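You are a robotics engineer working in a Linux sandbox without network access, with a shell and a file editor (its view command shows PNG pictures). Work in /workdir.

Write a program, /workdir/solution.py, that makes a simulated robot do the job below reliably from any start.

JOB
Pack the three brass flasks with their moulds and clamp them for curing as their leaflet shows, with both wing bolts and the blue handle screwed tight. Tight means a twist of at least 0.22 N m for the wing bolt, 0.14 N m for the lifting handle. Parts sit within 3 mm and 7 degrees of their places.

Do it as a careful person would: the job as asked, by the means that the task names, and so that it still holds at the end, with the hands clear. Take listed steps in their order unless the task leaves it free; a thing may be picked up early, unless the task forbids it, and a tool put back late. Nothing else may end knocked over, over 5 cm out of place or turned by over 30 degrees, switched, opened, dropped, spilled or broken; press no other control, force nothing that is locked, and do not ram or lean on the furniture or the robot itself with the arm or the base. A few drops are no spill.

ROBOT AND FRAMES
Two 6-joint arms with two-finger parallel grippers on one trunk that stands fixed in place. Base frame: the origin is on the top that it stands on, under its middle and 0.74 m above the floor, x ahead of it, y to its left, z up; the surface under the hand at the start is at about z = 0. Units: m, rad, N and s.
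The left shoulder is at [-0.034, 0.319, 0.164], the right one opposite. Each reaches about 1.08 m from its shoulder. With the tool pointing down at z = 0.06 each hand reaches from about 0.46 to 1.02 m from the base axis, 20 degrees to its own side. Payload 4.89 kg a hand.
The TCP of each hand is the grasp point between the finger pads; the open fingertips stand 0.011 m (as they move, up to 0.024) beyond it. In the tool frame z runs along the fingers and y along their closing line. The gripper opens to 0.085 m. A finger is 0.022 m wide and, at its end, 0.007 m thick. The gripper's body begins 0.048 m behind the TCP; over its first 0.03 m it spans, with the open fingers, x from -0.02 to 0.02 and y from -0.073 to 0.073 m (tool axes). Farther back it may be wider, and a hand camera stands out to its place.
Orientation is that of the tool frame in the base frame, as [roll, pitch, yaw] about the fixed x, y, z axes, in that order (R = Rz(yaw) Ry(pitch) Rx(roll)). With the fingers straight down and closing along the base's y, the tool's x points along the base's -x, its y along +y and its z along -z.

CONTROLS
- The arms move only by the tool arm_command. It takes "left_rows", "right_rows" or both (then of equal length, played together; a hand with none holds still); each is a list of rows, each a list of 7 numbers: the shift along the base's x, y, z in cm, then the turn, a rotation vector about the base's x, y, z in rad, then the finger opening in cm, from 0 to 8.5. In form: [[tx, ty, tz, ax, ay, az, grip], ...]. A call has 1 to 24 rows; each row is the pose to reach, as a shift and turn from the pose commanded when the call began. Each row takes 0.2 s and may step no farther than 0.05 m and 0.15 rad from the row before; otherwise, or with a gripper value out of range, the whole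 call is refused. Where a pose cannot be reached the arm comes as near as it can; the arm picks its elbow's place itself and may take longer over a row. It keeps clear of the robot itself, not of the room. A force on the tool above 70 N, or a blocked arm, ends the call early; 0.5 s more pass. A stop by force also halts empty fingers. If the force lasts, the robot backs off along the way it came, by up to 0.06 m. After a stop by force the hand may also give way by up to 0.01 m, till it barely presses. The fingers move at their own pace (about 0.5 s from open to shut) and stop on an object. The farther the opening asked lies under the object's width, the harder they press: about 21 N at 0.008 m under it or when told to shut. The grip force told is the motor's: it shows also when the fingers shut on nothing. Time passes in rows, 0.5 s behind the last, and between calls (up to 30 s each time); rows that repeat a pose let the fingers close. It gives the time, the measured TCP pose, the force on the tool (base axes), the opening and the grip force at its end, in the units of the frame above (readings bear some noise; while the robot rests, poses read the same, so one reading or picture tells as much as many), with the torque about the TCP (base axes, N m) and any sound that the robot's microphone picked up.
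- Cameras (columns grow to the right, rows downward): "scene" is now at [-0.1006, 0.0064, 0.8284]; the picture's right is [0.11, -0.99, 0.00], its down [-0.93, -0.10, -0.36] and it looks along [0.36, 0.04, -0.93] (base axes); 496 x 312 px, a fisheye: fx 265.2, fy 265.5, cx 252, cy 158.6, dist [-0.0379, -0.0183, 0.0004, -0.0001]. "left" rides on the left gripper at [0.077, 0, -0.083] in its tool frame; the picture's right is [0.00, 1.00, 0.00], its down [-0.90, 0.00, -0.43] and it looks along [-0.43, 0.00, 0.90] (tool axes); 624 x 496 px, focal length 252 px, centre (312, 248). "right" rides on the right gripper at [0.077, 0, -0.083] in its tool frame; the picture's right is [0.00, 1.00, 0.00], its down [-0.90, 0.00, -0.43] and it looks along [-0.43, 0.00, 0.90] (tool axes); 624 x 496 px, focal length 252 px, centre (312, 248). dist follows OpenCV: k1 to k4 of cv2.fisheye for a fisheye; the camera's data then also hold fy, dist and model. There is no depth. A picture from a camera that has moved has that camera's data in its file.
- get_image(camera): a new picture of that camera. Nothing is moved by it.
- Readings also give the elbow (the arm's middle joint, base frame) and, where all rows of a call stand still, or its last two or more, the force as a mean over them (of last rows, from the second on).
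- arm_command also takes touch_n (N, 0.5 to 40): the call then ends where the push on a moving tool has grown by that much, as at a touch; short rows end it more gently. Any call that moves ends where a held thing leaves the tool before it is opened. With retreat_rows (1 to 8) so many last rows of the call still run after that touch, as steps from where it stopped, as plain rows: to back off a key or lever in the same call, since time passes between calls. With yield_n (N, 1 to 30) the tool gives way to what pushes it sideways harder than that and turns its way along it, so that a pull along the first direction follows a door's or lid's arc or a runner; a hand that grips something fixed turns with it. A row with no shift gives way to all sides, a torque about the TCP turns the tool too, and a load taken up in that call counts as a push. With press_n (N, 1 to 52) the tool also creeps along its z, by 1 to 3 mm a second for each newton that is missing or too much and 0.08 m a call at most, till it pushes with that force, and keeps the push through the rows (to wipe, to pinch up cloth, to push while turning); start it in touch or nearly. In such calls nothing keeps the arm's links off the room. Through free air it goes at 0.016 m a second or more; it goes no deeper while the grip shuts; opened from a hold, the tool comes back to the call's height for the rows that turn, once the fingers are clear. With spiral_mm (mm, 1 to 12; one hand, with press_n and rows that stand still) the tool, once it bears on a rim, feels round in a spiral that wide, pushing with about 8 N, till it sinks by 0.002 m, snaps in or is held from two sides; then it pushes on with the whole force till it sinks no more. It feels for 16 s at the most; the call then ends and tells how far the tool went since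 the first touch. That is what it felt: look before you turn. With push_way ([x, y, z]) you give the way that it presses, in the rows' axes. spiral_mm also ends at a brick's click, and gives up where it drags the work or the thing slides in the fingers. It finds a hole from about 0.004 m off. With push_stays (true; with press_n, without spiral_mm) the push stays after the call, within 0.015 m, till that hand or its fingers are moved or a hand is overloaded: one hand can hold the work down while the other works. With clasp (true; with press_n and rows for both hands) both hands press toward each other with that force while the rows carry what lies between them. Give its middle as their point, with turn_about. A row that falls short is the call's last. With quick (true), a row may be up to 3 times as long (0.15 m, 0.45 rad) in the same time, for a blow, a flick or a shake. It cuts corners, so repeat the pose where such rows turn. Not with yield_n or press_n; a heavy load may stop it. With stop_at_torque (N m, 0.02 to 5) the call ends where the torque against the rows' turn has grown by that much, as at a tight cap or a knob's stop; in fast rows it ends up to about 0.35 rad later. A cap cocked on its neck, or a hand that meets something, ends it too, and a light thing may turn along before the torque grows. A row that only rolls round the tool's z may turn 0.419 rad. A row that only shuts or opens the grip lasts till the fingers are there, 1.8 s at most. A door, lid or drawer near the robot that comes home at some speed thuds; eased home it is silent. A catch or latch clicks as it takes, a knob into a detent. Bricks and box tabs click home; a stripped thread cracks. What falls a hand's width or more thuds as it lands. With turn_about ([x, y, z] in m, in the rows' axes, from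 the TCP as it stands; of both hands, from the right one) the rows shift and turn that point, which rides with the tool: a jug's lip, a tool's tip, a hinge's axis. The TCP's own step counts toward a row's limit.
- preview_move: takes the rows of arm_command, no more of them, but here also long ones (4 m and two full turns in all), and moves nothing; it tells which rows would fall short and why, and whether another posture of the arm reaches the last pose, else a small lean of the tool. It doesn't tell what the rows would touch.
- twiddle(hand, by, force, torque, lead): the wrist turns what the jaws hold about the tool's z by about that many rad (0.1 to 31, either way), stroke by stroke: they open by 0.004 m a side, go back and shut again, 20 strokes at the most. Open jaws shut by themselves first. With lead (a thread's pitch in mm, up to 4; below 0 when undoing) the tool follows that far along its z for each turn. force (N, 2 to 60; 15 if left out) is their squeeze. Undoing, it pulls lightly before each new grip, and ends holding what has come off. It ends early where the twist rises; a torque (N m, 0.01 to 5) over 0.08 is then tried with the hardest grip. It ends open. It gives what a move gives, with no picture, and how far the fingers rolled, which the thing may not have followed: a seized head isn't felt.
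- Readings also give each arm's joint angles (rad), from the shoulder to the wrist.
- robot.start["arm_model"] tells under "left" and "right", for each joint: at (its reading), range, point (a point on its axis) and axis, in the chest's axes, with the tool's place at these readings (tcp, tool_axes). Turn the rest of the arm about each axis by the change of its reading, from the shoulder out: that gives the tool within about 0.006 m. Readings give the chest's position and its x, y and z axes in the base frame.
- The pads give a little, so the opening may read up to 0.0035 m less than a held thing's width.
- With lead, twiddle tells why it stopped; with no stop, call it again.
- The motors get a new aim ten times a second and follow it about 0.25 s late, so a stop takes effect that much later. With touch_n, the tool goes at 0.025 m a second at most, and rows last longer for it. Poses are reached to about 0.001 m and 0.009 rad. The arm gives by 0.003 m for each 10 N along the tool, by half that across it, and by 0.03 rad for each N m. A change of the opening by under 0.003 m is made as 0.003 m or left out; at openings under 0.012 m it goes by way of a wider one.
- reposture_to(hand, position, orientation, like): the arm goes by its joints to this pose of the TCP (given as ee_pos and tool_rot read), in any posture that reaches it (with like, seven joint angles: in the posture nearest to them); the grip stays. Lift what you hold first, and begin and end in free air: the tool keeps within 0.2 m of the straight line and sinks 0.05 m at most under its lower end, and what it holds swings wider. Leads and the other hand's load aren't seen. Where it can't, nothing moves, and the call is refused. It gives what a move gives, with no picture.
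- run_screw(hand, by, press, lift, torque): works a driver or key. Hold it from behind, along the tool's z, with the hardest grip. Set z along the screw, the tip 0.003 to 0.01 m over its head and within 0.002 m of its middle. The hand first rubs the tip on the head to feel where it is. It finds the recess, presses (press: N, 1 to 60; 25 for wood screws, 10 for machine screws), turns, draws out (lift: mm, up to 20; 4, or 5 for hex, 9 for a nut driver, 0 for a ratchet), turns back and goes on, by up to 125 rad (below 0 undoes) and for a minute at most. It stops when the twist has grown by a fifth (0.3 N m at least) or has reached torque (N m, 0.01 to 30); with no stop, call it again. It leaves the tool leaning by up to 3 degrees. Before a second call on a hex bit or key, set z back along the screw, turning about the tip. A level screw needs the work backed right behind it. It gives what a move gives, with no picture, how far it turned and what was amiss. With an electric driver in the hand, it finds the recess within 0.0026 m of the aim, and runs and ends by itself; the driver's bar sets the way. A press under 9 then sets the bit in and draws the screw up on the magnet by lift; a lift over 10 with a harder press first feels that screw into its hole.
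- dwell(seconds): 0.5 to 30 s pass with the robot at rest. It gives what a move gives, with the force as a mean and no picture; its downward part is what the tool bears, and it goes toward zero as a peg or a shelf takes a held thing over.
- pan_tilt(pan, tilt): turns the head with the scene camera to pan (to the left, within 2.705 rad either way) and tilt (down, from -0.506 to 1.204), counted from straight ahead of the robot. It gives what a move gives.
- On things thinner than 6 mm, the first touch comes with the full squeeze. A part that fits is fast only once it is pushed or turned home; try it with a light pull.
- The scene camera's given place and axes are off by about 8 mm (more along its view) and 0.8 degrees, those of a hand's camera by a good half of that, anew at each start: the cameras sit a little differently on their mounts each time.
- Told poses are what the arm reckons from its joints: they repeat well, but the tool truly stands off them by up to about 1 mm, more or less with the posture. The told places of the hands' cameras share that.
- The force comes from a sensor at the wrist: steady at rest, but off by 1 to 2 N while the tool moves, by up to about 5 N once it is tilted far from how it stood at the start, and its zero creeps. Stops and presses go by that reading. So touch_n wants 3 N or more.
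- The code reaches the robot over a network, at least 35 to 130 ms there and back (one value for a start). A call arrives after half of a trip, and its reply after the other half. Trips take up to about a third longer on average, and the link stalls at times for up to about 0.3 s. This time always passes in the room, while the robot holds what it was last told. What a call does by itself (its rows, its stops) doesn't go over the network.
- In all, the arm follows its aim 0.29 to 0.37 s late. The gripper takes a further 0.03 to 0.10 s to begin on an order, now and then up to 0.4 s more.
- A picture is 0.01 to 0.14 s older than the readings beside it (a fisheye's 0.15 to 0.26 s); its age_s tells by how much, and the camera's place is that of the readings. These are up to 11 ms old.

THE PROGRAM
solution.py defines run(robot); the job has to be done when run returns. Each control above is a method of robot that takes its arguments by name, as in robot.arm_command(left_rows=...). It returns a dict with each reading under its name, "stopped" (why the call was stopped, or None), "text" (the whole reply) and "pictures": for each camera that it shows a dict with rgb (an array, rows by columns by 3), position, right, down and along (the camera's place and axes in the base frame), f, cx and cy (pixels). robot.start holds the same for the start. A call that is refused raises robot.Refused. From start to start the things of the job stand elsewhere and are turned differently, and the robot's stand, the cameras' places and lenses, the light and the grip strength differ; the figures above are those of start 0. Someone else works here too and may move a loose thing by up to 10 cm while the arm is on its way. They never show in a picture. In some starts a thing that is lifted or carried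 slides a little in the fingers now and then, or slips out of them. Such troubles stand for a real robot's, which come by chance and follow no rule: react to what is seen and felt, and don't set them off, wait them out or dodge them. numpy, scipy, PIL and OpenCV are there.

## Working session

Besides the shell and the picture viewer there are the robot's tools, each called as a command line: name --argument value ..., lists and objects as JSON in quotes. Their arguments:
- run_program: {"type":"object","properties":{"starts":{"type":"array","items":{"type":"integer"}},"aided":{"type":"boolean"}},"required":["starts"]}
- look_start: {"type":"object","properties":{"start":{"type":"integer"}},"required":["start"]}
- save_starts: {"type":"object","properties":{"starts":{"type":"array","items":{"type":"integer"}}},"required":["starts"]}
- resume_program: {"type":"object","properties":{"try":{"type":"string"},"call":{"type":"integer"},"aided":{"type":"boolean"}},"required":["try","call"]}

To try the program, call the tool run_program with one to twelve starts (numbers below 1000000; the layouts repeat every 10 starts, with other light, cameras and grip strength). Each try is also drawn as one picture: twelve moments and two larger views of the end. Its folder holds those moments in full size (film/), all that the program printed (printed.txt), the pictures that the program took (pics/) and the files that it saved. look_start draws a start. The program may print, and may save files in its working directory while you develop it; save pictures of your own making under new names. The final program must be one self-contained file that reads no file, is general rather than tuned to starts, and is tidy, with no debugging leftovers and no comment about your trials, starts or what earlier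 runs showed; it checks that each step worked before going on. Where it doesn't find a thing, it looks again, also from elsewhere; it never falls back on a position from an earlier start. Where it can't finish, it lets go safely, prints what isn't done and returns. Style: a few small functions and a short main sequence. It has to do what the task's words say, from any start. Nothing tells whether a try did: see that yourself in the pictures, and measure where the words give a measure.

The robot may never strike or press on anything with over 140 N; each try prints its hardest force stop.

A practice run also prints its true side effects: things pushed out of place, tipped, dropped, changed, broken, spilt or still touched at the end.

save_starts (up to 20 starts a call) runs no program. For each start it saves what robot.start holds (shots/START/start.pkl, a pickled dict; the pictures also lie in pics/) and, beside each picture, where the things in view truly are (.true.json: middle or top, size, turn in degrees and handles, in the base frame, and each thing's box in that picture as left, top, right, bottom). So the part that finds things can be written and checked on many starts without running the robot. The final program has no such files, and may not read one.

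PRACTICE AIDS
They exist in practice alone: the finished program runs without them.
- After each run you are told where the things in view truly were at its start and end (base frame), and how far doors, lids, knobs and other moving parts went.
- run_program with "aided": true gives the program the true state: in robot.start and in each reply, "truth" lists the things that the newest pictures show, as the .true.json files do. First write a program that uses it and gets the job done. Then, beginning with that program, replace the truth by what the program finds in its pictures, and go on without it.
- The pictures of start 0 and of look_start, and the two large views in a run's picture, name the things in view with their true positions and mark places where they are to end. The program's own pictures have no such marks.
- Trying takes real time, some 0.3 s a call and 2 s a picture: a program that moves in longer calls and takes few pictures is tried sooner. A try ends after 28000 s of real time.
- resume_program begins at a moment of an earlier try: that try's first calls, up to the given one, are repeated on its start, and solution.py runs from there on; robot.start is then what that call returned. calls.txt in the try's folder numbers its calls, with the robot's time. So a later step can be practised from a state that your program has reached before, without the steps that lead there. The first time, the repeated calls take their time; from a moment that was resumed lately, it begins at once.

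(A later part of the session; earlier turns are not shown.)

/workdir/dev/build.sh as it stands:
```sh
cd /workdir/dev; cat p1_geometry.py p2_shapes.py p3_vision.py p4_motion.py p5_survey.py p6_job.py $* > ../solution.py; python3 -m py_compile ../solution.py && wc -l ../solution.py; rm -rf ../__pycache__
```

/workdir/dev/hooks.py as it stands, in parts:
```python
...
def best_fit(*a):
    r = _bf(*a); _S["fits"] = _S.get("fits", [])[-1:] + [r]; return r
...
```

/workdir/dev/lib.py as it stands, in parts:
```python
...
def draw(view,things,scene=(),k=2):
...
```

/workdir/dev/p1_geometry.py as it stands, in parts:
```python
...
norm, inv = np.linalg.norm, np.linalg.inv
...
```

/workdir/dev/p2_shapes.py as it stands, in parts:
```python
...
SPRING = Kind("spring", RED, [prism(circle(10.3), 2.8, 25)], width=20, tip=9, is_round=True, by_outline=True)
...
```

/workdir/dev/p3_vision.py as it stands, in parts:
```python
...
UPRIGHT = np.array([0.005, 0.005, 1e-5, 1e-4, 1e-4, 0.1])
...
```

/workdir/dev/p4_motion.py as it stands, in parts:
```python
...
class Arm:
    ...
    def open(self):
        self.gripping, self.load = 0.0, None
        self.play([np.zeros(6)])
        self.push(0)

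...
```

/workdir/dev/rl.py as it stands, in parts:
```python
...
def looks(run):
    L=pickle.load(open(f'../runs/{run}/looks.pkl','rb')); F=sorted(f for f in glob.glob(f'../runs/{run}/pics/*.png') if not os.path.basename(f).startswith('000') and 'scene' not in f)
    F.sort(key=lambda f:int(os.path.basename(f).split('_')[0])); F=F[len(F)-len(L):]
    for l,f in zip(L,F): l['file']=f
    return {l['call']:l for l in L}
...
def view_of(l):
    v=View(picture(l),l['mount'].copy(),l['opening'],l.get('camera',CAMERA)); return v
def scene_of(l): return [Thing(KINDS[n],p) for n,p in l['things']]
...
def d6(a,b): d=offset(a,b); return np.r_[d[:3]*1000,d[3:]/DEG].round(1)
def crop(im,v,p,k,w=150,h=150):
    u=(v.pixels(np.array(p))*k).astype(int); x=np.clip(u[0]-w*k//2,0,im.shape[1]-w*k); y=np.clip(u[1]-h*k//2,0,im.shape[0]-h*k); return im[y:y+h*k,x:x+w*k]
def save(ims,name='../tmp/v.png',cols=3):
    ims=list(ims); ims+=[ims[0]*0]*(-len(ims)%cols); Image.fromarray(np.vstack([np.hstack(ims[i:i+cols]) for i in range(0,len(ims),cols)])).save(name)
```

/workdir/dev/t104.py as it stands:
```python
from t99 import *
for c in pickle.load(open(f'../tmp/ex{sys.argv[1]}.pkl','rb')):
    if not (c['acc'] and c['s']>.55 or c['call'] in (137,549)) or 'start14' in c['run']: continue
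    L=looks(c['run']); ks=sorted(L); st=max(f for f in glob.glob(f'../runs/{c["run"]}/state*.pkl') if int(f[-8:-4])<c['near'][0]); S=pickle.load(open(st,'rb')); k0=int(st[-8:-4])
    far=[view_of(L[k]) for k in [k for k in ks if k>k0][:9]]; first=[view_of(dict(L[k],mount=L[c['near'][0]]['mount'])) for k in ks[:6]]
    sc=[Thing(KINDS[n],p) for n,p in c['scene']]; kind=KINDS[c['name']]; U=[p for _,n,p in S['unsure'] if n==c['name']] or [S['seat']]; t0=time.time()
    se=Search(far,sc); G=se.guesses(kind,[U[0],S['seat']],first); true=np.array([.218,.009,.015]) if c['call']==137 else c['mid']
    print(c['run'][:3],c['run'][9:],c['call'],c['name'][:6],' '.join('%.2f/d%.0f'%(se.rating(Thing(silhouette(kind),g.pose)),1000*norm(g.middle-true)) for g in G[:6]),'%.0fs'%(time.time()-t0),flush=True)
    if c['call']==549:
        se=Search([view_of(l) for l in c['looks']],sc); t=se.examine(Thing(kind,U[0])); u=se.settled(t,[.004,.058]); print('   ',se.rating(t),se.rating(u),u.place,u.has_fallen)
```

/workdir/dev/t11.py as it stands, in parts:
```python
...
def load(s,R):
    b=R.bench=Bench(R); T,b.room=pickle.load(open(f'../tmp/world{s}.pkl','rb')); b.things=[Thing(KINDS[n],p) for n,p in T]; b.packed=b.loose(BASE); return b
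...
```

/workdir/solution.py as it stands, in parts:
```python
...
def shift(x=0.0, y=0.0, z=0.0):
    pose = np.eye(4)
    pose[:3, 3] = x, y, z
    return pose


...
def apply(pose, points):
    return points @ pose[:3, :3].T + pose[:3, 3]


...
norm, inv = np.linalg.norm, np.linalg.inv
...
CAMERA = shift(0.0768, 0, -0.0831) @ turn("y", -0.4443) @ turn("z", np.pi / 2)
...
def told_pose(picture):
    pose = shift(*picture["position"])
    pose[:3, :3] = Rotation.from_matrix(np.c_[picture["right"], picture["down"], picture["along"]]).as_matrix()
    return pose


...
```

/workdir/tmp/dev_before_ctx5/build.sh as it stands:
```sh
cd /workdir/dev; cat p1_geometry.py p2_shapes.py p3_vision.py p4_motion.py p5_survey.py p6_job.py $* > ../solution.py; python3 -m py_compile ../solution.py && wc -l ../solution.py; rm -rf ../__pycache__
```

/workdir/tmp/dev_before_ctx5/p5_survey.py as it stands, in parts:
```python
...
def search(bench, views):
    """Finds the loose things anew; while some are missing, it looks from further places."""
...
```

```bash
cd /workdir; python3 - <<'E'
import glob,re
L=[]
for f in sorted(glob.glob('runs/0[4-5]*/log.txt')):
    for l in open(f):
        m=re.search(r'refit (0\.\d) spring\+0 s (\d\.\d+)',l)
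        if m: L.append((float(m.group(2)),m.group(1),f[5:17],l.split()[0]))
L.sort(); print(len(L)); print(*L[:22],sep='\n')
E
sed -n 130,150p runs/057_start82/log.txt | cut -c1-150; sed -n 166,182p runs/057_start82/log.txt | cut -c1-150; grep -c "FAILED the spring is not where" runs/0[45]*/log.txt | grep -v ":0"; cd dev; export OMP_NUM_THREADS=1; cat > t102.py <<'E'
from rl import *
L=looks('057_start82'); ims=[]
for c in [k for k in L if 262<=k<=296 and not L[k]['load']]+[380]:
    l=L[c]; v=view_of(l); S=scene_of(l); t=min((t for t in S if t.kind is SPRING),key=lambda t:norm(t.place-l['tool'][:3,3]))
    s,q=best_fit([v],SPRING,[t.pose],UPRIGHT,[x for x in S if x is not t]); print(c,q,d6(t.pose,s.pose))
    ims.append(crop(draw(v,[s],S,4),v,s.middle,4,100,100))
save(ims)
E
python3 t102.py
```

```text
240
(0.45, '0.4', '053_start76/', '432')
(0.48, '0.4', '052_start76/', '432')
(0.53, '0.4', '041_start45/', '383')
(0.75, '0.4', '057_start82/', '292')
(0.8, '0.4', '046_start61/', '285')
(0.8, '0.4', '050_start79/', '292')
(0.8, '0.5', '057_start83/', '474')
(0.81, '0.4', '051_start79/', '300')
(0.81, '0.4', '053_start76/', '490')
(0.82, '0.4', '045_start59/', '306')
(0.82, '0.4', '046_start67/', '294')
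(0.83, '0.4', '046_start51/', '366')
(0.83, '0.4', '050_start77/', '282')
(0.83, '0.5', '050_start64/', '243')
(0.83, '0.5', '050_start79/', '279')
(0.84, '0.4', '041_start45/', '442')
(0.84, '0.4', '045_start42/', '391')
(0.84, '0.5', '046_start51/', '275')
(0.85, '0.4', '041_start48/', '521')
(0.85, '0.4', '046_start61/', '272')
(0.85, '0.4', '050_start64/', '254')
(0.85, '0.5', '046_start67/', '281')
 263  508.7 refit 0.4 pressure plate+0 s 0.67 moved [-0.   0.1  0.2] 
 263  508.7 insert pressure plate on seat [-0.   0.1  0.2] on base [   0.1    0.1 -179.4]
 263  508.7 == spring
 266  512.6 refit 0.5 spring+0 s 0.89 moved [-0.2 -0.5  1. ] 
 270  519.9 take spring left cost 0.1 tilt 1 aside 0 w 0.0207 g 30.8
 272  522.6 sight_spring spring s 0.60/0.59 slid [ 0.2  0.  -0.   0.   0. ] 
 272  522.6 refit 0.3 pressure plate+0 s 0.63 moved [ 0.  -0.   0.1] 
 275  530.4 set_down left True miss [-0.1  0.5  0.1  0.1  0.1 -0. ] F [ 0.2 -0.1  1.1]
 278  533.1 refit 0.3 pressure plate+0 s 0.63 moved [0.  0.3 0.1] 
 278  533.1 refit 0.4 spring+0 s 0.86 moved [ 0.3  0.9 -2.3] 
 278  533.1 insert spring on seat [ 0.2  0.6 -2.4] on base [-17.1 -56.4 178.3]
 278  533.1 == spring
 280  537.0 refit 0.5 spring+0 s 0.87 moved [-0.1 -0.4  0.2] 
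 284  543.5 take spring left cost 0.1 tilt 1 aside 0 w 0.0207 g 26.2
 286  546.7 sight_spring spring s 0.60/0.60 slid [ 0.1 -0.1  0.  -0.  -0. ] 
 286  546.7 refit 0.3 pressure plate+1 s 0.72 moved [-0.3 -0.2 -0.4] 
 289  554.7 set_down left True miss [ 0.4 -0.2  0.1  0.1 -0.2 -0.1] F [-0.1  0.   1. ]
 292  557.3 refit 0.3 pressure plate+1 s 0.74 moved [ 0.1 -0.1  0.1] 
 292  557.3 refit 0.4 spring+0 s 0.75 moved [-0.1 -0.2 -1.7] 
 292  557.3 insert spring on seat [-0.1 -0.1 -1.7] on base [ 17.6  57.2 178.6]
 292  557.3 == handle
 353  648.4 stroke left handle 3.14 0.22 1 idle 0/1 3 at [ 255.3 -149.9  214. ] F [-0.6  1.6  9.2] w 33.9 g 25
 360  658.5 stroke left handle 3.14 0.22 1 idle 1/0 3 at [ 255.1 -149.7  213.8] F [2.  1.2 9.4] w 33.9 g 24
 375  674.9 stroke left handle 3.14 0.22 0 idle 1/1 4 4 3 3 4 4 3 8 25 at [ 255.3 -150.4  212.9] F [ 0.3  0.5 21.7] w 33.9 g 24
 377  677.4 tighten handle 0.22 
 380  688.3 refit    0.5 FAILED the spring is not where it should be
 380  688.3 take  spring  FAILED the spring is not where it should be
 380  688.3 == recover
 403  727.8 refit 0.3 pressure plate+2 s 0.51 moved [ 0.  -0.1 -0.1] 
 412  753.9 examine spring 4 views 0.87 at [ 236.5 -206.6  169.1] tilt 0 
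 412  753.9 find_again spring from [ 237.5 -207.1  155.2] to [ 236.5 -206.6  155.2] tilt 0 fallen False 
 412  753.9 recover [('sprin', [237.0, -207.0, 155.0], 0)]
 412  753.9 tighten handle 0.22 
 412  753.9 == square up
 418  768.0 refit 0.3 base+0 s 0.56 moved [0.3 0.3 0.6] 
 418  768.0 refit 0.3 pressure plate+3 s 0.52 moved [-0.   0.2 -0.6] 
 418  768.0 check_springs 0.76/0.3mm 0.80/0.7mm
 420  772.7 find_screw handle s 0.73 moved [ -0.2  -0.2 100.4] 
runs/041_start45/log.txt:2
runs/057_start82/log.txt:2
263 0.9220873419263713 [ 0.5 -0.  -0.  -0.  -0.  -0.5]
266 0.8937008856622125 [-0.2 -0.5 -0.  -0.   0.   1. ]
278 0.8654271380260378 [ 0.3  0.9 -0.  -0.  -0.  -2.2]
280 0.8716105730473583 [-0.1 -0.4 -0.  -0.  -0.   0.2]
292 0.7508232370861398 [-0.1 -0.2  0.  -0.  -0.  -1.7]
295 0.0 [0. 0. 0. 0. 0. 0.]
380 0.6750370207714255 [-0.7 -0.2  0.   0.   0.   1.3]
```

View /workdir/tmp/v.png

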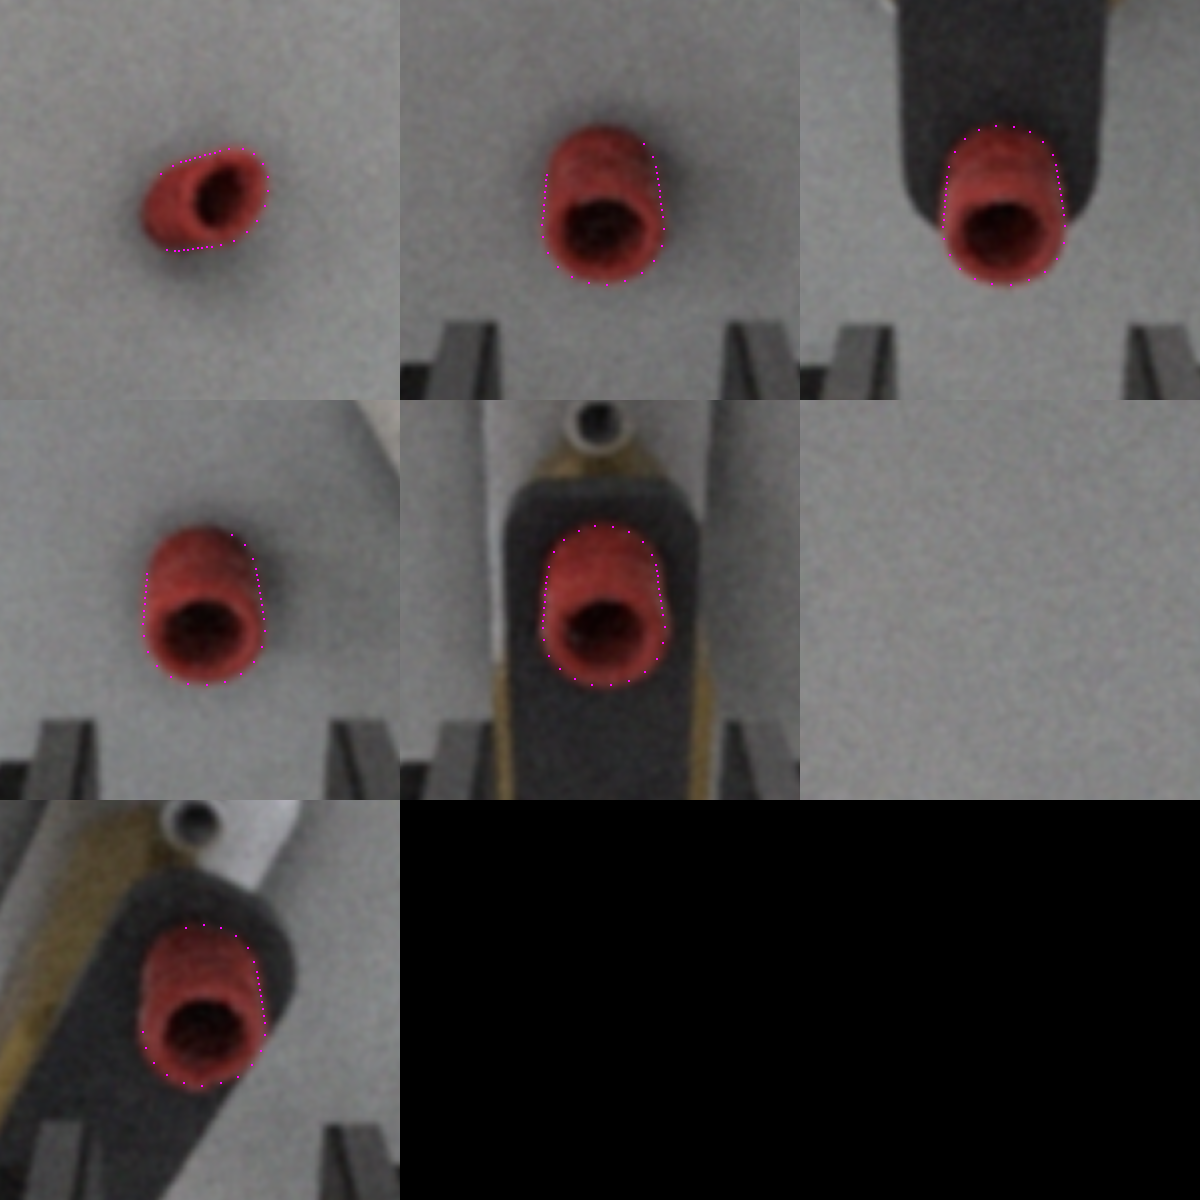

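```bash
cd /workdir/dev; mkdir -p old/e58; cp p?_*.py old/e58/; bash build.sh; python3 lint.py; awk 'length>120' ../solution.py | wc -l; grep -nE "_log|pickle|open\(\"|truth|STOLEN|_steal" ../solution.py; md5sum ../solution.py; df -h /workdir | tail -1
```

```text
1924 ../solution.py
unused set()
twice []
undefined set()
long []
longest functions [(33, 'proposals'), (26, 'best_plan'), (22, 'fit'), (20, 'pack_and_clamp'), (19, 'take_one'), (19, 'square_up'), (18, 'match_edges'), (18, 'identify')]
0
ef04cfbf400955c584db3c4bba9ff92e  ../solution.py
/dev/vda        252G  3.0G   79G   4% /
```

run_program --starts '[120,121,122,123,124,125,126,127,128,129]'

```text
start 120: the program ran to its end; ended at 1017 s after 633 calls; force stops 0; side effects: none; picture: runs/058_start120/film.png
truly, at the start (base frame, m): flask clamp base middle [0.289, -0.143, 0.031], turned -95.0 degrees; lower flask half middle [0.129, -0.122, 0.015], turned -56.0 degrees; bridge mould middle [0.326, 0.129, 0.013], turned -81.0 degrees; upper flask half middle [0.178, -0.299, 0.009], turned -56.0 degrees; flask lid middle [0.228, -0.459, 0.006], turned -81.0 degrees; lower flask half middle [0.349, 0.005, 0.015], turned -83.0 degrees; bridge mould middle [0.407, 0.123, 0.013], turned -104.0 degrees; upper flask half middle [0.281, -0.317, 0.009], turned -99.0 degrees; flask lid middle [0.355, -0.468, 0.006], turned -68.0 degrees; lower flask half middle [0.419, -0.003, 0.015], turned -90.0 degrees; bridge mould middle [0.163, 0.111, 0.013], turned -114.0 degrees; upper flask half middle [0.495, -0.095, 0.009], turned -83.0 degrees; flask lid middle [0.457, -0.214, 0.006], turned -79.0 degrees; pressure plate middle [0.376, -0.156, 0.01], turned -96.0 degrees; clamp spring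 middle [0.478, 0.027, 0.013], turned -68.0 degrees; clamp spring middle [0.479, 0.126, 0.013], turned -75.0 degrees
truly, at the end (base frame, m): flask clamp base middle [0.289, -0.142, 0.031], turned -95.0 degrees; lower flask half middle [0.289, -0.143, 0.069], turned -96.0 degrees; upper flask half middle [0.289, -0.143, 0.039], turned -95.0 degrees; flask lid middle [0.289, -0.143, 0.051], turned -95.0 degrees; lower flask half middle [0.289, -0.143, 0.112], turned -94.0 degrees; upper flask half middle [0.289, -0.143, 0.125], turned -94.0 degrees; flask lid middle [0.29, -0.143, 0.094], turned -96.0 degrees; lower flask half middle [0.289, -0.143, 0.026], turned -95.0 degrees; upper flask half middle [0.289, -0.143, 0.082], turned -96.0 degrees; flask lid middle [0.289, -0.143, 0.137], turned -93.0 degrees; pressure plate middle [0.289, -0.143, 0.151], turned -95.0 degrees; clamp spring middle [0.283, -0.203, 0.168], turned -71.0 degrees; clamp spring middle [0.294, -0.083, 0.168], turned -91.0 degrees; wing bolt middle [0.294, -0.083, 0.128], turned -56.0 degrees; wing bolt middle [0.284, -0.202, 0.128], turned -74.0 degrees; lifting handle middle [0.289, -0.143, 0.177], turned -105.0 degrees
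Done.

start 121: the program ran to its end; ended at 1162 s after 674 calls; force stops 0; side effects: none; picture: runs/058_start121/film.png
truly, at the start (base frame, m): flask clamp base middle [0.268, -0.152, 0.031], turned -92.0 degrees; lower flask half middle [0.18, -0.043, 0.015], turned -93.0 degrees; bridge mould middle [0.329, 0.103, 0.013], turned -98.0 degrees; upper flask half middle [0.142, -0.266, 0.009], turned -108.0 degrees; flask lid middle [0.242, -0.438, 0.006], turned -111.0 degrees; lower flask half middle [0.266, -0.003, 0.015], turned -78.0 degrees; bridge mould middle [0.403, 0.129, 0.013], turned -107.0 degrees; upper flask half middle [0.347, -0.329, 0.009], turned -98.0 degrees; flask lid middle [0.367, -0.461, 0.006], turned -75.0 degrees; lower flask half middle [0.394, 0.005, 0.015], turned -86.0 degrees; bridge mould middle [0.164, 0.087, 0.013], turned -69.0 degrees; upper flask half middle [0.462, -0.081, 0.009], turned -89.0 degrees; flask lid middle [0.465, -0.217, 0.006], turned -77.0 degrees; pressure plate middle [0.364, -0.148, 0.01], turned -97.0 degrees; clamp spring middle [0.473, 0.013, 0.013], turned -81.0 degrees; clamp spring middle [0.494, 0.081, 0.013], turned -112.0 degrees
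truly, at the end (base frame, m): flask clamp base middle [0.268, -0.152, 0.031], turned -92.0 degrees; lower flask half middle [0.268, -0.152, 0.112], turned -91.0 degrees; upper flask half middle [0.268, -0.152, 0.039], turned -92.0 degrees; flask lid middle [0.268, -0.152, 0.137], turned -91.0 degrees; lower flask half middle [0.268, -0.152, 0.026], turned -92.0 degrees; upper flask half middle [0.269, -0.153, 0.082], turned -93.0 degrees; flask lid middle [0.268, -0.153, 0.051], turned -92.0 degrees; lower flask half middle [0.269, -0.153, 0.069], turned -92.0 degrees; upper flask half middle [0.268, -0.152, 0.125], turned -91.0 degrees; flask lid middle [0.268, -0.153, 0.094], turned -92.0 degrees; pressure plate middle [0.268, -0.152, 0.151], turned -92.0 degrees; clamp spring middle [0.266, -0.212, 0.168], turned -82.0 degrees; clamp spring middle [0.27, -0.092, 0.168], turned -114.0 degrees; wing bolt middle [0.269, -0.092, 0.128], turned -67.0 degrees; wing bolt middle [0.266, -0.212, 0.128], turned -67.0 degrees; lifting handle middle [0.268, -0.152, 0.177], turned -96.0 degrees
Looking again: the left hand does not hold its part.
Done.

start 122: the program ran to its end; ended at 968 s after 632 calls; force stops 0; side effects: none; picture: runs/058_start122/film.png
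truly, at the start (base frame, m): flask clamp base middle [0.254, -0.151, 0.031], turned -108.0 degrees; lower flask half middle [0.24, 0.003, 0.015], turned -110.0 degrees; bridge mould middle [0.344, 0.12, 0.013], turned -96.0 degrees; upper flask half middle [0.251, -0.294, 0.009], turned -88.0 degrees; flask lid middle [0.141, -0.298, 0.006], turned -113.0 degrees; lower flask half middle [0.343, 0.007, 0.015], turned -92.0 degrees; bridge mould middle [0.408, 0.122, 0.013], turned -74.0 degrees; upper flask half middle [0.331, -0.321, 0.009], turned -102.0 degrees; flask lid middle [0.227, -0.454, 0.006], turned -119.0 degrees; lower flask half middle [0.408, -0.005, 0.015], turned -89.0 degrees; bridge mould middle [0.147, 0.037, 0.013], turned -100.0 degrees; upper flask half middle [0.477, -0.086, 0.009], turned -91.0 degrees; flask lid middle [0.472, -0.234, 0.006], turned -92.0 degrees; pressure plate middle [0.41, -0.198, 0.01], turned -89.0 degrees; clamp spring middle [0.413, -0.088, 0.013], turned -83.0 degrees; clamp spring middle [0.483, 0.072, 0.013], turned -71.0 degrees
truly, at the end (base frame, m): flask clamp base middle [0.254, -0.151, 0.031], turned -108.0 degrees; lower flask half middle [0.256, -0.15, 0.112], turned -107.0 degrees; upper flask half middle [0.255, -0.151, 0.039], turned -108.0 degrees; flask lid middle [0.255, -0.151, 0.094], turned -107.0 degrees; lower flask half middle [0.255, -0.151, 0.026], turned -108.0 degrees; upper flask half middle [0.255, -0.15, 0.125], turned -106.0 degrees; flask lid middle [0.255, -0.151, 0.051], turned -108.0 degrees; lower flask half middle [0.254, -0.151, 0.069], turned -108.0 degrees; upper flask half middle [0.254, -0.151, 0.082], turned -108.0 degrees; flask lid middle [0.255, -0.151, 0.137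], turned -106.0 degrees; pressure plate middle [0.254, -0.151, 0.151], turned -107.0 degrees; clamp spring middle [0.236, -0.208, 0.168], turned -74.0 degrees; clamp spring middle [0.273, -0.094, 0.168], turned -59.0 degrees; wing bolt middle [0.273, -0.094, 0.128], turned -78.0 degrees; wing bolt middle [0.236, -0.208, 0.128], turned -83.0 degrees; lifting handle middle [0.254, -0.151, 0.177], turned -110.0 degrees
Done.

start 123: the program ran to its end; ended at 1145 s after 689 calls; force stops 0; side effects: none; picture: runs/058_start123/film.png
truly, at the start (base frame, m): flask clamp base middle [0.286, -0.16, 0.031], turned -92.0 degrees; lower flask half middle [0.192, -0.033, 0.015], turned -111.0 degrees; bridge mould middle [0.341, 0.121, 0.013], turned -77.0 degrees; upper flask half middle [0.129, -0.171, 0.009], turned -87.0 degrees; flask lid middle [0.229, -0.435, 0.006], turned -83.0 degrees; lower flask half middle [0.276, -0.011, 0.015], turned -83.0 degrees; bridge mould middle [0.409, 0.107, 0.013], turned -101.0 degrees; upper flask half middle [0.367, -0.319, 0.009], turned -57.0 degrees; flask lid middle [0.33, -0.446, 0.006], turned -75.0 degrees; lower flask half middle [0.389, 0.003, 0.015], turned -93.0 degrees; bridge mould middle [0.237, 0.145, 0.013], turned -74.0 degrees; upper flask half middle [0.487, -0.098, 0.009], turned -90.0 degrees; flask lid middle [0.486, -0.222, 0.006], turned -91.0 degrees; pressure plate middle [0.409, -0.17, 0.01], turned -87.0 degrees; clamp spring middle [0.454, -0.014, 0.013], turned -90.0 degrees; clamp spring middle [0.453, 0.031, 0.013], turned -82.0 degrees
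truly, at the end (base frame, m): flask clamp base middle [0.286, -0.16, 0.031], turned -92.0 degrees; lower flask half middle [0.287, -0.161, 0.069], turned -93.0 degrees; upper flask half middle [0.287, -0.161, 0.082], turned -93.0 degrees; flask lid middle [0.287, -0.161, 0.094], turned -93.0 degrees; lower flask half middle [0.286, -0.159, 0.026], turned -92.0 degrees; upper flask half middle [0.286, -0.16, 0.039], turned -92.0 degrees; flask lid middle [0.286, -0.16, 0.051], turned -92.0 degrees; lower flask half middle [0.287, -0.16, 0.112], turned -91.0 degrees; upper flask half middle [0.287, -0.16, 0.125], turned -91.0 degrees; flask lid middle [0.286, -0.16, 0.137], turned -91.0 degrees; pressure plate middle [0.286, -0.16, 0.151], turned -92.0 degrees; clamp spring middle [0.284, -0.22, 0.168], turned -93.0 degrees; clamp spring middle [0.289, -0.1, 0.168], turned -84.0 degrees; wing bolt middle [0.289, -0.1, 0.128], turned -70.0 degrees; wing bolt middle [0.284, -0.22, 0.128], turned -72.0 degrees; lifting handle middle [0.286, -0.16, 0.177], turned -100.0 degrees
Looking again: the arm fell short.
Looking again: the lid had to be slid out of a cramped place.
Done.

start 124: the program ran to its end; ended at 1643 s after 861 calls; force stops 0; side effects: none; picture: runs/058_start124/film.png
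truly, at the start (base frame, m): flask clamp base middle [0.258, -0.157, 0.031], turned -91.0 degrees; lower flask half middle [0.161, -0.101, 0.015], turned -90.0 degrees; bridge mould middle [0.439, 0.028, 0.013], turned -80.0 degrees; upper flask half middle [0.185, -0.312, 0.009], turned -84.0 degrees; flask lid middle [0.261, -0.456, 0.006], turned -97.0 degrees; lower flask half middle [0.253, 0.006, 0.015], turned -88.0 degrees; bridge mould middle [0.409, 0.109, 0.013], turned -89.0 degrees; upper flask half middle [0.334, -0.312, 0.009], turned -91.0 degrees; flask lid middle [0.345, -0.451, 0.006], turned -92.0 degrees; lower flask half middle [0.365, 0.004, 0.015], turned -99.0 degrees; bridge mould middle [0.168, 0.08, 0.013], turned -96.0 degrees; upper flask half middle [0.46, -0.119, 0.009], turned -88.0 degrees; flask lid middle [0.483, -0.229, 0.006], turned -90.0 degrees; pressure plate middle [0.384, -0.153, 0.01], turned -96.0 degrees; clamp spring middle [0.446, -0.035, 0.013], turned -92.0 degrees; clamp spring middle [0.462, 0.133, 0.013], turned -78.0 degrees
truly, at the end (base frame, m): flask clamp base middle [0.258, -0.157, 0.031], turned -91.0 degrees; lower flask half middle [0.257, -0.157, 0.112], turned -91.0 degrees; upper flask half middle [0.257, -0.157, 0.039], turned -92.0 degrees; flask lid middle [0.257, -0.157, 0.051], turned -91.0 degrees; lower flask half middle [0.258, -0.157, 0.026], turned -92.0 degrees; upper flask half middle [0.257, -0.157, 0.125], turned -91.0 degrees; flask lid middle [0.257, -0.158, 0.094], turned -92.0 degrees; lower flask half middle [0.257, -0.157, 0.069], turned -92.0 degrees; upper flask half middle [0.257, -0.157, 0.082], turned -92.0 degrees; flask lid middle [0.257, -0.157, 0.137], turned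 -90.0 degrees; pressure plate middle [0.258, -0.157, 0.151], turned -91.0 degrees; clamp spring middle [0.257, -0.218, 0.168], turned -87.0 degrees; clamp spring middle [0.258, -0.097, 0.168], turned -55.0 degrees; wing bolt middle [0.259, -0.097, 0.128], turned -58.0 degrees; wing bolt middle [0.257, -0.217, 0.128], turned -43.0 degrees; lifting handle middle [0.258, -0.157, 0.177], turned -51.0 degrees
Looking again: the left hand does not hold its part.
Looking again: the fallen blue mould had to be laid down anew.
Looking again: the left hand does not hold its part.
Looking again: the fallen blue mould had to be laid down anew.
Looking again: the left hand does not hold its part.
Done.

start 125: the program ran to its end; ended at 1253 s after 710 calls; force stops 0; side effects: none; picture: runs/058_start125/film.png
truly, at the start (base frame, m): flask clamp base middle [0.265, -0.161, 0.031], turned -86.0 degrees; lower flask half middle [0.207, -0.016, 0.015], turned -77.0 degrees; bridge mould middle [0.313, 0.092, 0.013], turned -88.0 degrees; upper flask half middle [0.23, -0.306, 0.009], turned -92.0 degrees; flask lid middle [0.136, -0.303, 0.006], turned -98.0 degrees; lower flask half middle [0.32, -0.007, 0.015], turned -90.0 degrees; bridge mould middle [0.388, 0.135, 0.013], turned -91.0 degrees; upper flask half middle [0.319, -0.31, 0.009], turned -104.0 degrees; flask lid middle [0.295, -0.427, 0.006], turned -57.0 degrees; lower flask half middle [0.393, 0.005, 0.015], turned -99.0 degrees; bridge mould middle [0.127, -0.008, 0.013], turned -118.0 degrees; upper flask half middle [0.466, -0.072, 0.009], turned -86.0 degrees; flask lid middle [0.457, -0.212, 0.006], turned -98.0 degrees; pressure plate middle [0.361, -0.15, 0.01], turned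 -74.0 degrees; clamp spring middle [0.472, 0.028, 0.013], turned -88.0 degrees; clamp spring middle [0.467, 0.128, 0.013], turned -101.0 degrees
truly, at the end (base frame, m): flask clamp base middle [0.265, -0.161, 0.031], turned -86.0 degrees; lower flask half middle [0.265, -0.161, 0.069], turned -87.0 degrees; upper flask half middle [0.265, -0.162, 0.082], turned -87.0 degrees; flask lid middle [0.265, -0.161, 0.051], turned -86.0 degrees; lower flask half middle [0.264, -0.161, 0.112], turned -86.0 degrees; upper flask half middle [0.265, -0.161, 0.039], turned -87.0 degrees; flask lid middle [0.265, -0.162, 0.094], turned -86.0 degrees; lower flask half middle [0.265, -0.161, 0.026], turned -87.0 degrees; upper flask half middle [0.264, -0.161, 0.125], turned -85.0 degrees; flask lid middle [0.264, -0.161, 0.137], turned -85.0 degrees; pressure plate middle [0.264, -0.161, 0.151], turned -86.0 degrees; clamp spring middle [0.267, -0.221, 0.168], turned -79.0 degrees; clamp spring middle [0.26, -0.101, 0.168], turned -92.0 degrees; wing bolt middle [0.261, -0.101, 0.128], turned -57.0 degrees; wing bolt middle [0.268, -0.22, 0.128], turned -77.0 degrees; lifting handle middle [0.264, -0.161, 0.177], turned -48.0 degrees
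Looking again: the left hand does not hold its part.
Looking again: the left hand does not hold its part.
Done.

start 126: the program ran to its end; ended at 1411 s after 718 calls; force stops 0; side effects: none; picture: runs/058_start126/film.png
truly, at the start (base frame, m): flask clamp base middle [0.286, -0.361, 0.031], turned -80.0 degrees; lower flask half middle [0.18, -0.293, 0.015], turned -97.0 degrees; bridge mould middle [0.325, -0.092, 0.013], turned -106.0 degrees; upper flask half middle [0.192, -0.491, 0.009], turned -86.0 degrees; flask lid middle [0.18, -0.648, 0.006], turned -74.0 degrees; lower flask half middle [0.281, -0.205, 0.015], turned -104.0 degrees; bridge mould middle [0.442, -0.088, 0.013], turned -96.0 degrees; upper flask half middle [0.277, -0.511, 0.009], turned -84.0 degrees; flask lid middle [0.308, -0.626, 0.006], turned -101.0 degrees; lower flask half middle [0.384, -0.199, 0.015], turned -88.0 degrees; bridge mould middle [0.151, -0.17, 0.013], turned -109.0 degrees; upper flask half middle [0.473, -0.291, 0.009], turned -90.0 degrees; flask lid middle [0.488, -0.413, 0.006], turned -84.0 degrees; pressure plate middle [0.399, -0.361, 0.01], turned -87.0 degrees; clamp spring middle [0.476, -0.209, 0.013], turned -98.0 degrees; clamp spring middle [0.467, -0.163, 0.013], turned -82.0 degrees
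truly, at the end (base frame, m): flask clamp base middle [0.285, -0.361, 0.031], turned -80.0 degrees; lower flask half middle [0.285, -0.362, 0.069], turned -81.0 degrees; upper flask half middle [0.285, -0.363, 0.082], turned -81.0 degrees; flask lid middle [0.285, -0.361, 0.051], turned -81.0 degrees; lower flask half middle [0.286, -0.362, 0.026], turned -80.0 degrees; upper flask half middle [0.285, -0.362, 0.039], turned -81.0 degrees; flask lid middle [0.286, -0.363, 0.094], turned -81.0 degrees; lower flask half middle [0.286, -0.362, 0.112], turned -80.0 degrees; upper flask half middle [0.285, -0.362, 0.125], turned -80.0 degrees; flask lid middle [0.285, -0.362, 0.137], turned -79.0 degrees; pressure plate middle [0.285, -0.362, 0.151], turned -80.0 degrees; clamp spring middle [0.275, -0.303, 0.168], turned -84.0 degrees; clamp spring middle [0.295, -0.421, 0.168], turned -72.0 degrees; wing bolt middle [0.275, -0.302, 0.128], turned -61.0 degrees; wing bolt middle [0.296, -0.42, 0.128], turned -59.0 degrees; lifting handle middle [0.285, -0.362, 0.177], turned -98.0 degrees
Looking again: the upper half had to be slid out of a cramped place.
Done.

start 127: the program ran to its end; ended at 1206 s after 715 calls; force stops 0; side effects: none; picture: runs/058_start127/film.png
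truly, at the start (base frame, m): flask clamp base middle [0.297, -0.155, 0.031], turned -77.0 degrees; lower flask half middle [0.118, -0.056, 0.015], turned -64.0 degrees; bridge mould middle [0.364, 0.131, 0.013], turned -87.0 degrees; upper flask half middle [0.175, -0.325, 0.009], turned -119.0 degrees; flask lid middle [0.209, -0.465, 0.006], turned -109.0 degrees; lower flask half middle [0.327, 0.001, 0.015], turned -113.0 degrees; bridge mould middle [0.433, 0.114, 0.013], turned -95.0 degrees; upper flask half middle [0.307, -0.313, 0.009], turned -84.0 degrees; flask lid middle [0.317, -0.428, 0.006], turned -108.0 degrees; lower flask half middle [0.415, -0.004, 0.015], turned -88.0 degrees; bridge mould middle [0.206, 0.126, 0.013], turned -73.0 degrees; upper flask half middle [0.475, -0.109, 0.009], turned -89.0 degrees; flask lid middle [0.465, -0.226, 0.006], turned -93.0 degrees; pressure plate middle [0.398, -0.194, 0.01], turned -95.0 degrees; clamp spring middle [0.48, -0.018, 0.013], turned -124.0 degrees; clamp spring middle [0.479, 0.035, 0.013], turned -86.0 degrees
truly, at the end (base frame, m): flask clamp base middle [0.297, -0.155, 0.031], turned -77.0 degrees; lower flask half middle [0.297, -0.155, 0.026], turned -78.0 degrees; upper flask half middle [0.297, -0.155, 0.039], turned -78.0 degrees; flask lid middle [0.297, -0.155, 0.051], turned -77.0 degrees; lower flask half middle [0.297, -0.156, 0.069], turned -78.0 degrees; upper flask half middle [0.297, -0.155, 0.125], turned -77.0 degrees; flask lid middle [0.297, -0.155, 0.094], turned -78.0 degrees; lower flask half middle [0.297, -0.155, 0.112], turned -77.0 degrees; upper flask half middle [0.297, -0.156, 0.082], turned -78.0 degrees; flask lid middle [0.297, -0.155, 0.137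], turned -76.0 degrees; pressure plate middle [0.297, -0.155, 0.151], turned -77.0 degrees; clamp spring middle [0.284, -0.097, 0.168], turned -138.0 degrees; clamp spring middle [0.31, -0.214, 0.168], turned -69.0 degrees; wing bolt middle [0.284, -0.096, 0.128], turned -60.0 degrees; wing bolt middle [0.31, -0.213, 0.128], turned -48.0 degrees; lifting handle middle [0.297, -0.155, 0.177], turned -67.0 degrees
Looking again: the lower half is not where it should be.
Looking again: the lid had to be slid out of a cramped place.
Done.

start 128: the program ran to its end; ended at 1454 s after 804 calls; force stops 0; side effects: none; picture: runs/058_start128/film.png
truly, at the start (base frame, m): flask clamp base middle [0.312, -0.159, 0.031], turned -91.0 degrees; lower flask half middle [0.142, -0.046, 0.015], turned -100.0 degrees; bridge mould middle [0.419, 0.046, 0.013], turned -84.0 degrees; upper flask half middle [0.191, -0.273, 0.009], turned -60.0 degrees; flask lid middle [0.266, -0.429, 0.006], turned -92.0 degrees; lower flask half middle [0.22, -0.022, 0.015], turned -99.0 degrees; bridge mould middle [0.41, 0.134, 0.013], turned -77.0 degrees; upper flask half middle [0.325, -0.297, 0.009], turned -86.0 degrees; flask lid middle [0.405, -0.405, 0.006], turned -98.0 degrees; lower flask half middle [0.396, -0.05, 0.015], turned -89.0 degrees; bridge mould middle [0.22, 0.085, 0.013], turned -68.0 degrees; upper flask half middle [0.472, -0.063, 0.009], turned -87.0 degrees; flask lid middle [0.48, -0.214, 0.006], turned -82.0 degrees; pressure plate middle [0.4, -0.188, 0.01], turned -96.0 degrees; clamp spring middle [0.501, 0.013, 0.013], turned -79.0 degrees; clamp spring middle [0.488, 0.099, 0.013], turned -100.0 degrees
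truly, at the end (base frame, m): flask clamp base middle [0.312, -0.159, 0.031], turned -91.0 degrees; lower flask half middle [0.312, -0.159, 0.026], turned -91.0 degrees; upper flask half middle [0.312, -0.158, 0.039], turned -91.0 degrees; flask lid middle [0.312, -0.159, 0.137], turned -89.0 degrees; lower flask half middle [0.313, -0.159, 0.069], turned -91.0 degrees; upper flask half middle [0.313, -0.16, 0.082], turned -91.0 degrees; flask lid middle [0.312, -0.158, 0.051], turned -91.0 degrees; lower flask half middle [0.312, -0.159, 0.112], turned -89.0 degrees; upper flask half middle [0.312, -0.159, 0.125], turned -89.0 degrees; flask lid middle [0.313, -0.159, 0.094], turned -90.0 degrees; pressure plate middle [0.312, -0.159, 0.151], turned -91.0 degrees; clamp spring middle [0.311, -0.219, 0.168], turned -70.0 degrees; clamp spring middle [0.313, -0.099, 0.168], turned -102.0 degrees; wing bolt middle [0.313, -0.099, 0.128], turned -57.0 degrees; wing bolt middle [0.311, -0.219, 0.128], turned -67.0 degrees; lifting handle middle [0.312, -0.159, 0.177], turned -96.0 degrees
Looking again: the left hand does not hold its part.
Looking again: the fallen pressure plate had to be laid down anew.
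Looking again: the fallen pressure plate had to be laid down anew.
Looking again: the left hand does not hold its part.
Done.

start 129: the program ran to its end; ended at 1055 s after 634 calls; force stops 0; side effects: none; picture: runs/058_start129/film.png
truly, at the start (base frame, m): flask clamp base middle [0.263, -0.154, 0.031], turned -100.0 degrees; lower flask half middle [0.142, -0.019, 0.015], turned -98.0 degrees; bridge mould middle [0.311, 0.116, 0.013], turned -80.0 degrees; upper flask half middle [0.198, -0.314, 0.009], turned -103.0 degrees; flask lid middle [0.216, -0.447, 0.006], turned -114.0 degrees; lower flask half middle [0.278, 0.0, 0.015], turned -77.0 degrees; bridge mould middle [0.42, 0.116, 0.013], turned -102.0 degrees; upper flask half middle [0.309, -0.311, 0.009], turned -91.0 degrees; flask lid middle [0.313, -0.44, 0.006], turned -99.0 degrees; lower flask half middle [0.383, 0.0, 0.015], turned -78.0 degrees; bridge mould middle [0.184, 0.111, 0.013], turned -57.0 degrees; upper flask half middle [0.471, -0.157, 0.009], turned -96.0 degrees; flask lid middle [0.491, -0.278, 0.006], turned -87.0 degrees; pressure plate middle [0.4, -0.143, 0.01], turned -84.0 degrees; clamp spring middle [0.511, -0.065, 0.013], turned -83.0 degrees; clamp spring middle [0.453, -0.031, 0.013], turned -62.0 degrees
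truly, at the end (base frame, m): flask clamp base middle [0.263, -0.154, 0.031], turned -100.0 degrees; lower flask half middle [0.263, -0.153, 0.026], turned -100.0 degrees; upper flask half middle [0.263, -0.154, 0.039], turned -100.0 degrees; flask lid middle [0.263, -0.154, 0.051], turned -101.0 degrees; lower flask half middle [0.263, -0.154, 0.069], turned -100.0 degrees; upper flask half middle [0.263, -0.154, 0.082], turned -100.0 degrees; flask lid middle [0.263, -0.155, 0.094], turned -100.0 degrees; lower flask half middle [0.263, -0.154, 0.112], turned -99.0 degrees; upper flask half middle [0.263, -0.154, 0.125], turned -99.0 degrees; flask lid middle [0.262, -0.154, 0.137], turned -99.0 degrees; pressure plate middle [0.263, -0.154, 0.151], turned -99.0 degrees; clamp spring middle [0.273, -0.095, 0.168], turned -94.0 degrees; clamp spring middle [0.252, -0.213, 0.168], turned -78.0 degrees; wing bolt middle [0.273, -0.095, 0.128], turned -74.0 degrees; wing bolt middle [0.253, -0.213, 0.128], turned -72.0 degrees; lifting handle middle [0.263, -0.154, 0.177], turned -66.0 degrees
Done.
```

```bash
cd /workdir/dev; export OMP_NUM_THREADS=1; md5sum ../solution.py ../runs/058_start129/solution.py; cat > t103.py <<'E'
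from rl import *
from PIL import ImageDraw
B={120:(.289,-.143),121:(.268,-.152),122:(.254,-.151),123:(.286,-.16),124:(.258,-.157),125:(.265,-.161),126:(.286,-.361),127:(.297,-.155),128:(.312,-.159),129:(.263,-.154)}
ims=[]
for s,b in B.items():
    F=sorted((f for f in glob.glob(f'../runs/058_start{s}/pics/*.png') if 'scene' not in f),key=lambda f:int(os.path.basename(f).split('_')[0]))
    P=[json.load(open(f[:-3]+'json')) for f in F]; T=[told_pose(p)@inv(CAMERA)@shift(z=.0215) for p in P]
    for n,z in enumerate((.030,.073,.116)):
        k=[k for k,t in enumerate(T) if norm(t[:2,3]-b)<.03 and .048<t[2,3]-z<.069]
        if not k: print('none',s,n); ims.append(np.zeros((260,260,3),'u1')); continue
        k=k[-1]; p=P[k]; q=apply(inv(told_pose(p)),np.array([*b,z+.009])); u=np.array([p['cx'],p['cy']])+p['f']*q[:2]/q[2]
        im=Image.open(F[k]).convert('RGB').crop((u[0]-80,u[1]-80,u[0]+80,u[1]+80)).resize((260,260),Image.BICUBIC); ImageDraw.Draw(im).text((4,4),f'{s} flask {n+1}',fill=(255,255,0)); ims.append(np.array(im))
save(ims,cols=6)
E
python3 t103.py; cd ..; for r in runs/057_*; do echo $r $(grep -B1 -E " tighten (handle|wing bolt) 0.[23]" $r/log.txt | grep stroke | sed -E 's/.*(handle|wing bolt).* idle (-?[0-9]+)\/.* ([0-9]+) at .*/\1:\3(idle\2)/' | tr '\n' ' '); done; rm -rf __pycache__
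```

```text
ef04cfbf400955c584db3c4bba9ff92e  ../solution.py
ef04cfbf400955c584db3c4bba9ff92e  ../runs/058_start129/solution.py
runs/057_start82 handle:25(idle1) wing bolt:36(idle2) wing bolt:42(idle2)
runs/057_start83 handle:27(idle3) wing bolt:37(idle2) wing bolt:37(idle1)
runs/057_start84 handle:25(idle2) wing bolt:36(idle2) wing bolt:34(idle1)
runs/057_start88 handle:27(idle-1) wing bolt:41(idle2) wing bolt:36(idle3)
runs/057_start89 handle:20(idle-4) wing bolt:31(idle-3) wing bolt:31(idle-2)
runs/057_start95 handle:22(idle-3) wing bolt:36(idle-2) wing bolt:31(idle-2)
```

View /workdir/tmp/v.png

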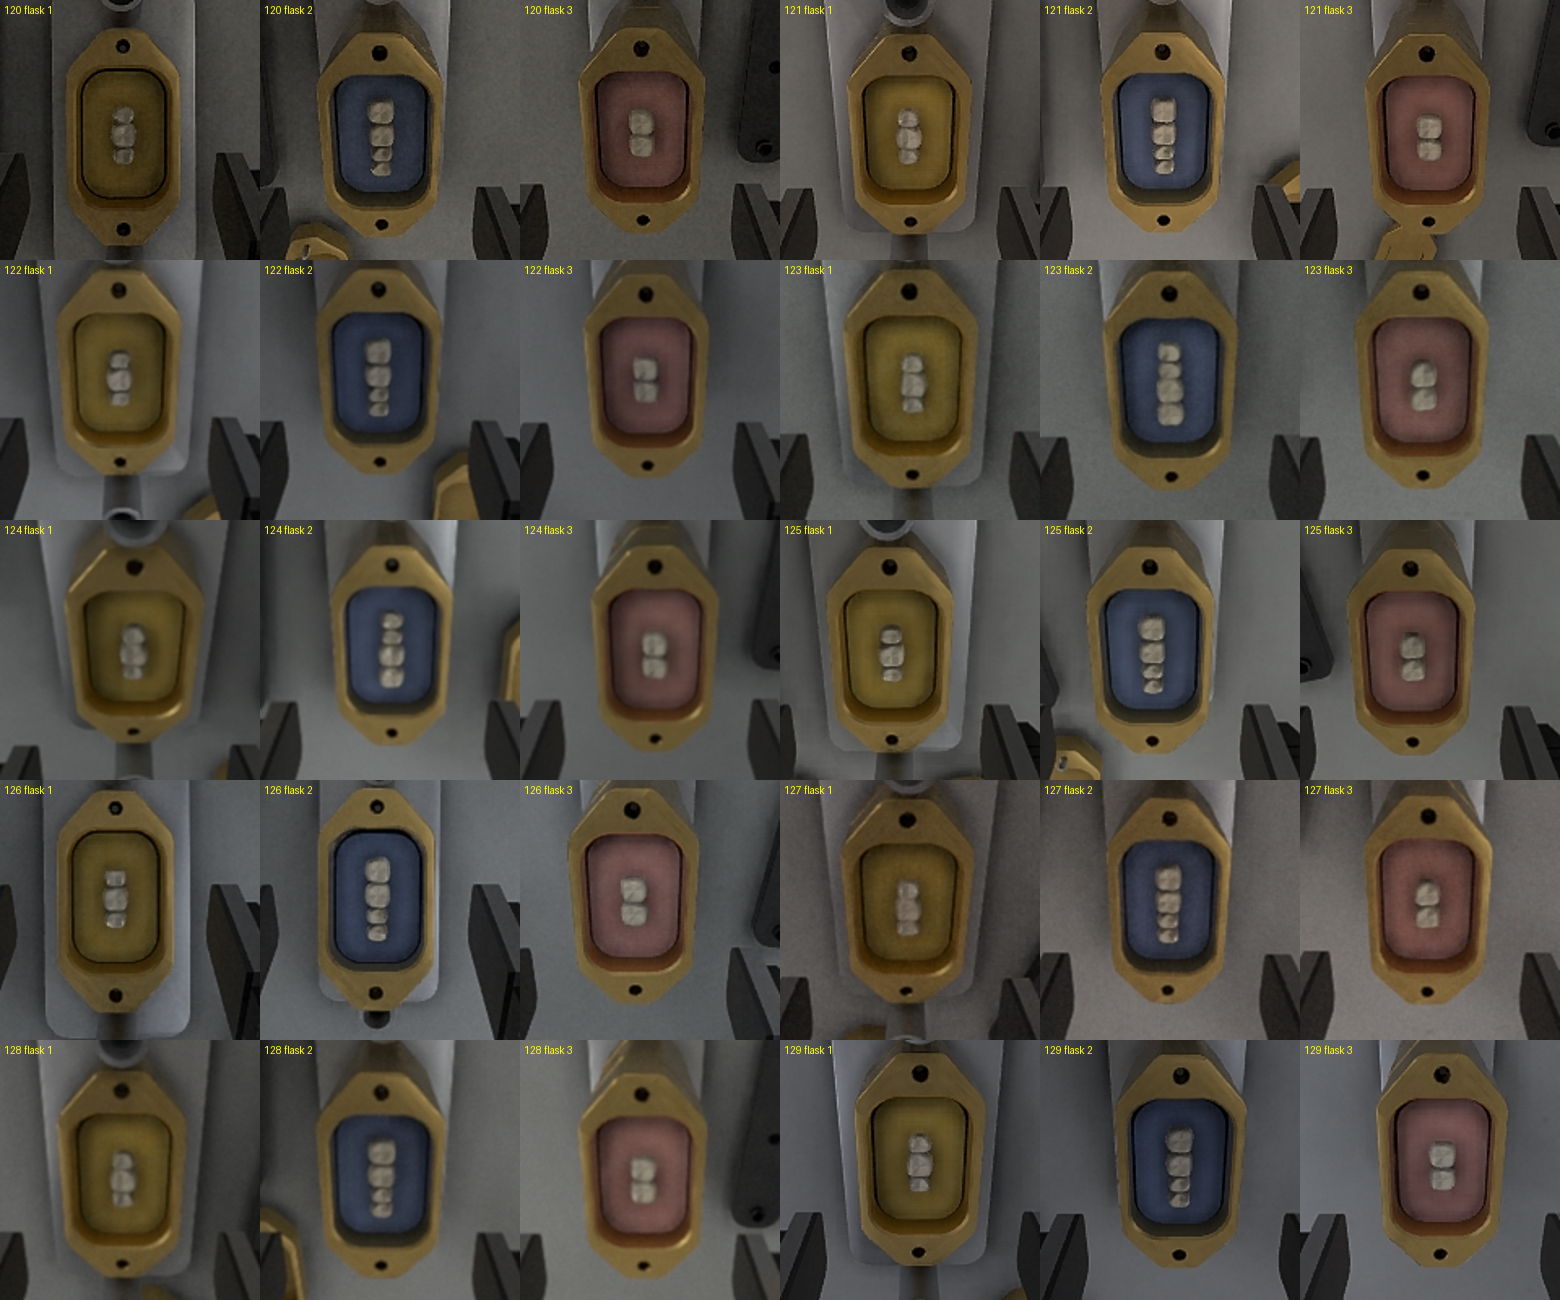

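```bash
cd /workdir/dev; export OMP_NUM_THREADS=1; sed -e 's/^save(ims.*//' -e "s/^        im=Image.*/        n==1 and print(s,os.path.basename(F[k]),'tool heading %.0f'%(heading(T[k])\/DEG))/" t103.py > t104.py; python3 t104.py; ls ../tmp | grep -iE "leaf|sheet|board" ; ls ../*.png ../shots | head -30; rm -rf ../__pycache__
```

```text
120 166_left.png tool heading -95
121 209_left.png tool heading -92
122 166_left.png tool heading -108
123 237_left.png tool heading 87
124 356_left.png tool heading -91
125 219_left.png tool heading -86
126 233_left.png tool heading -79
127 250_left.png tool heading -78
128 170_left.png tool heading -91
129 169_left.png tool heading -100
../shots:
0
1
100
101
102
103
104
105
106
107
108
109
110
111
112
113
114
115
116
117
118
119
2
3
4
42
44
5
6ls: cannot access '../*.png': No such file or directory
```

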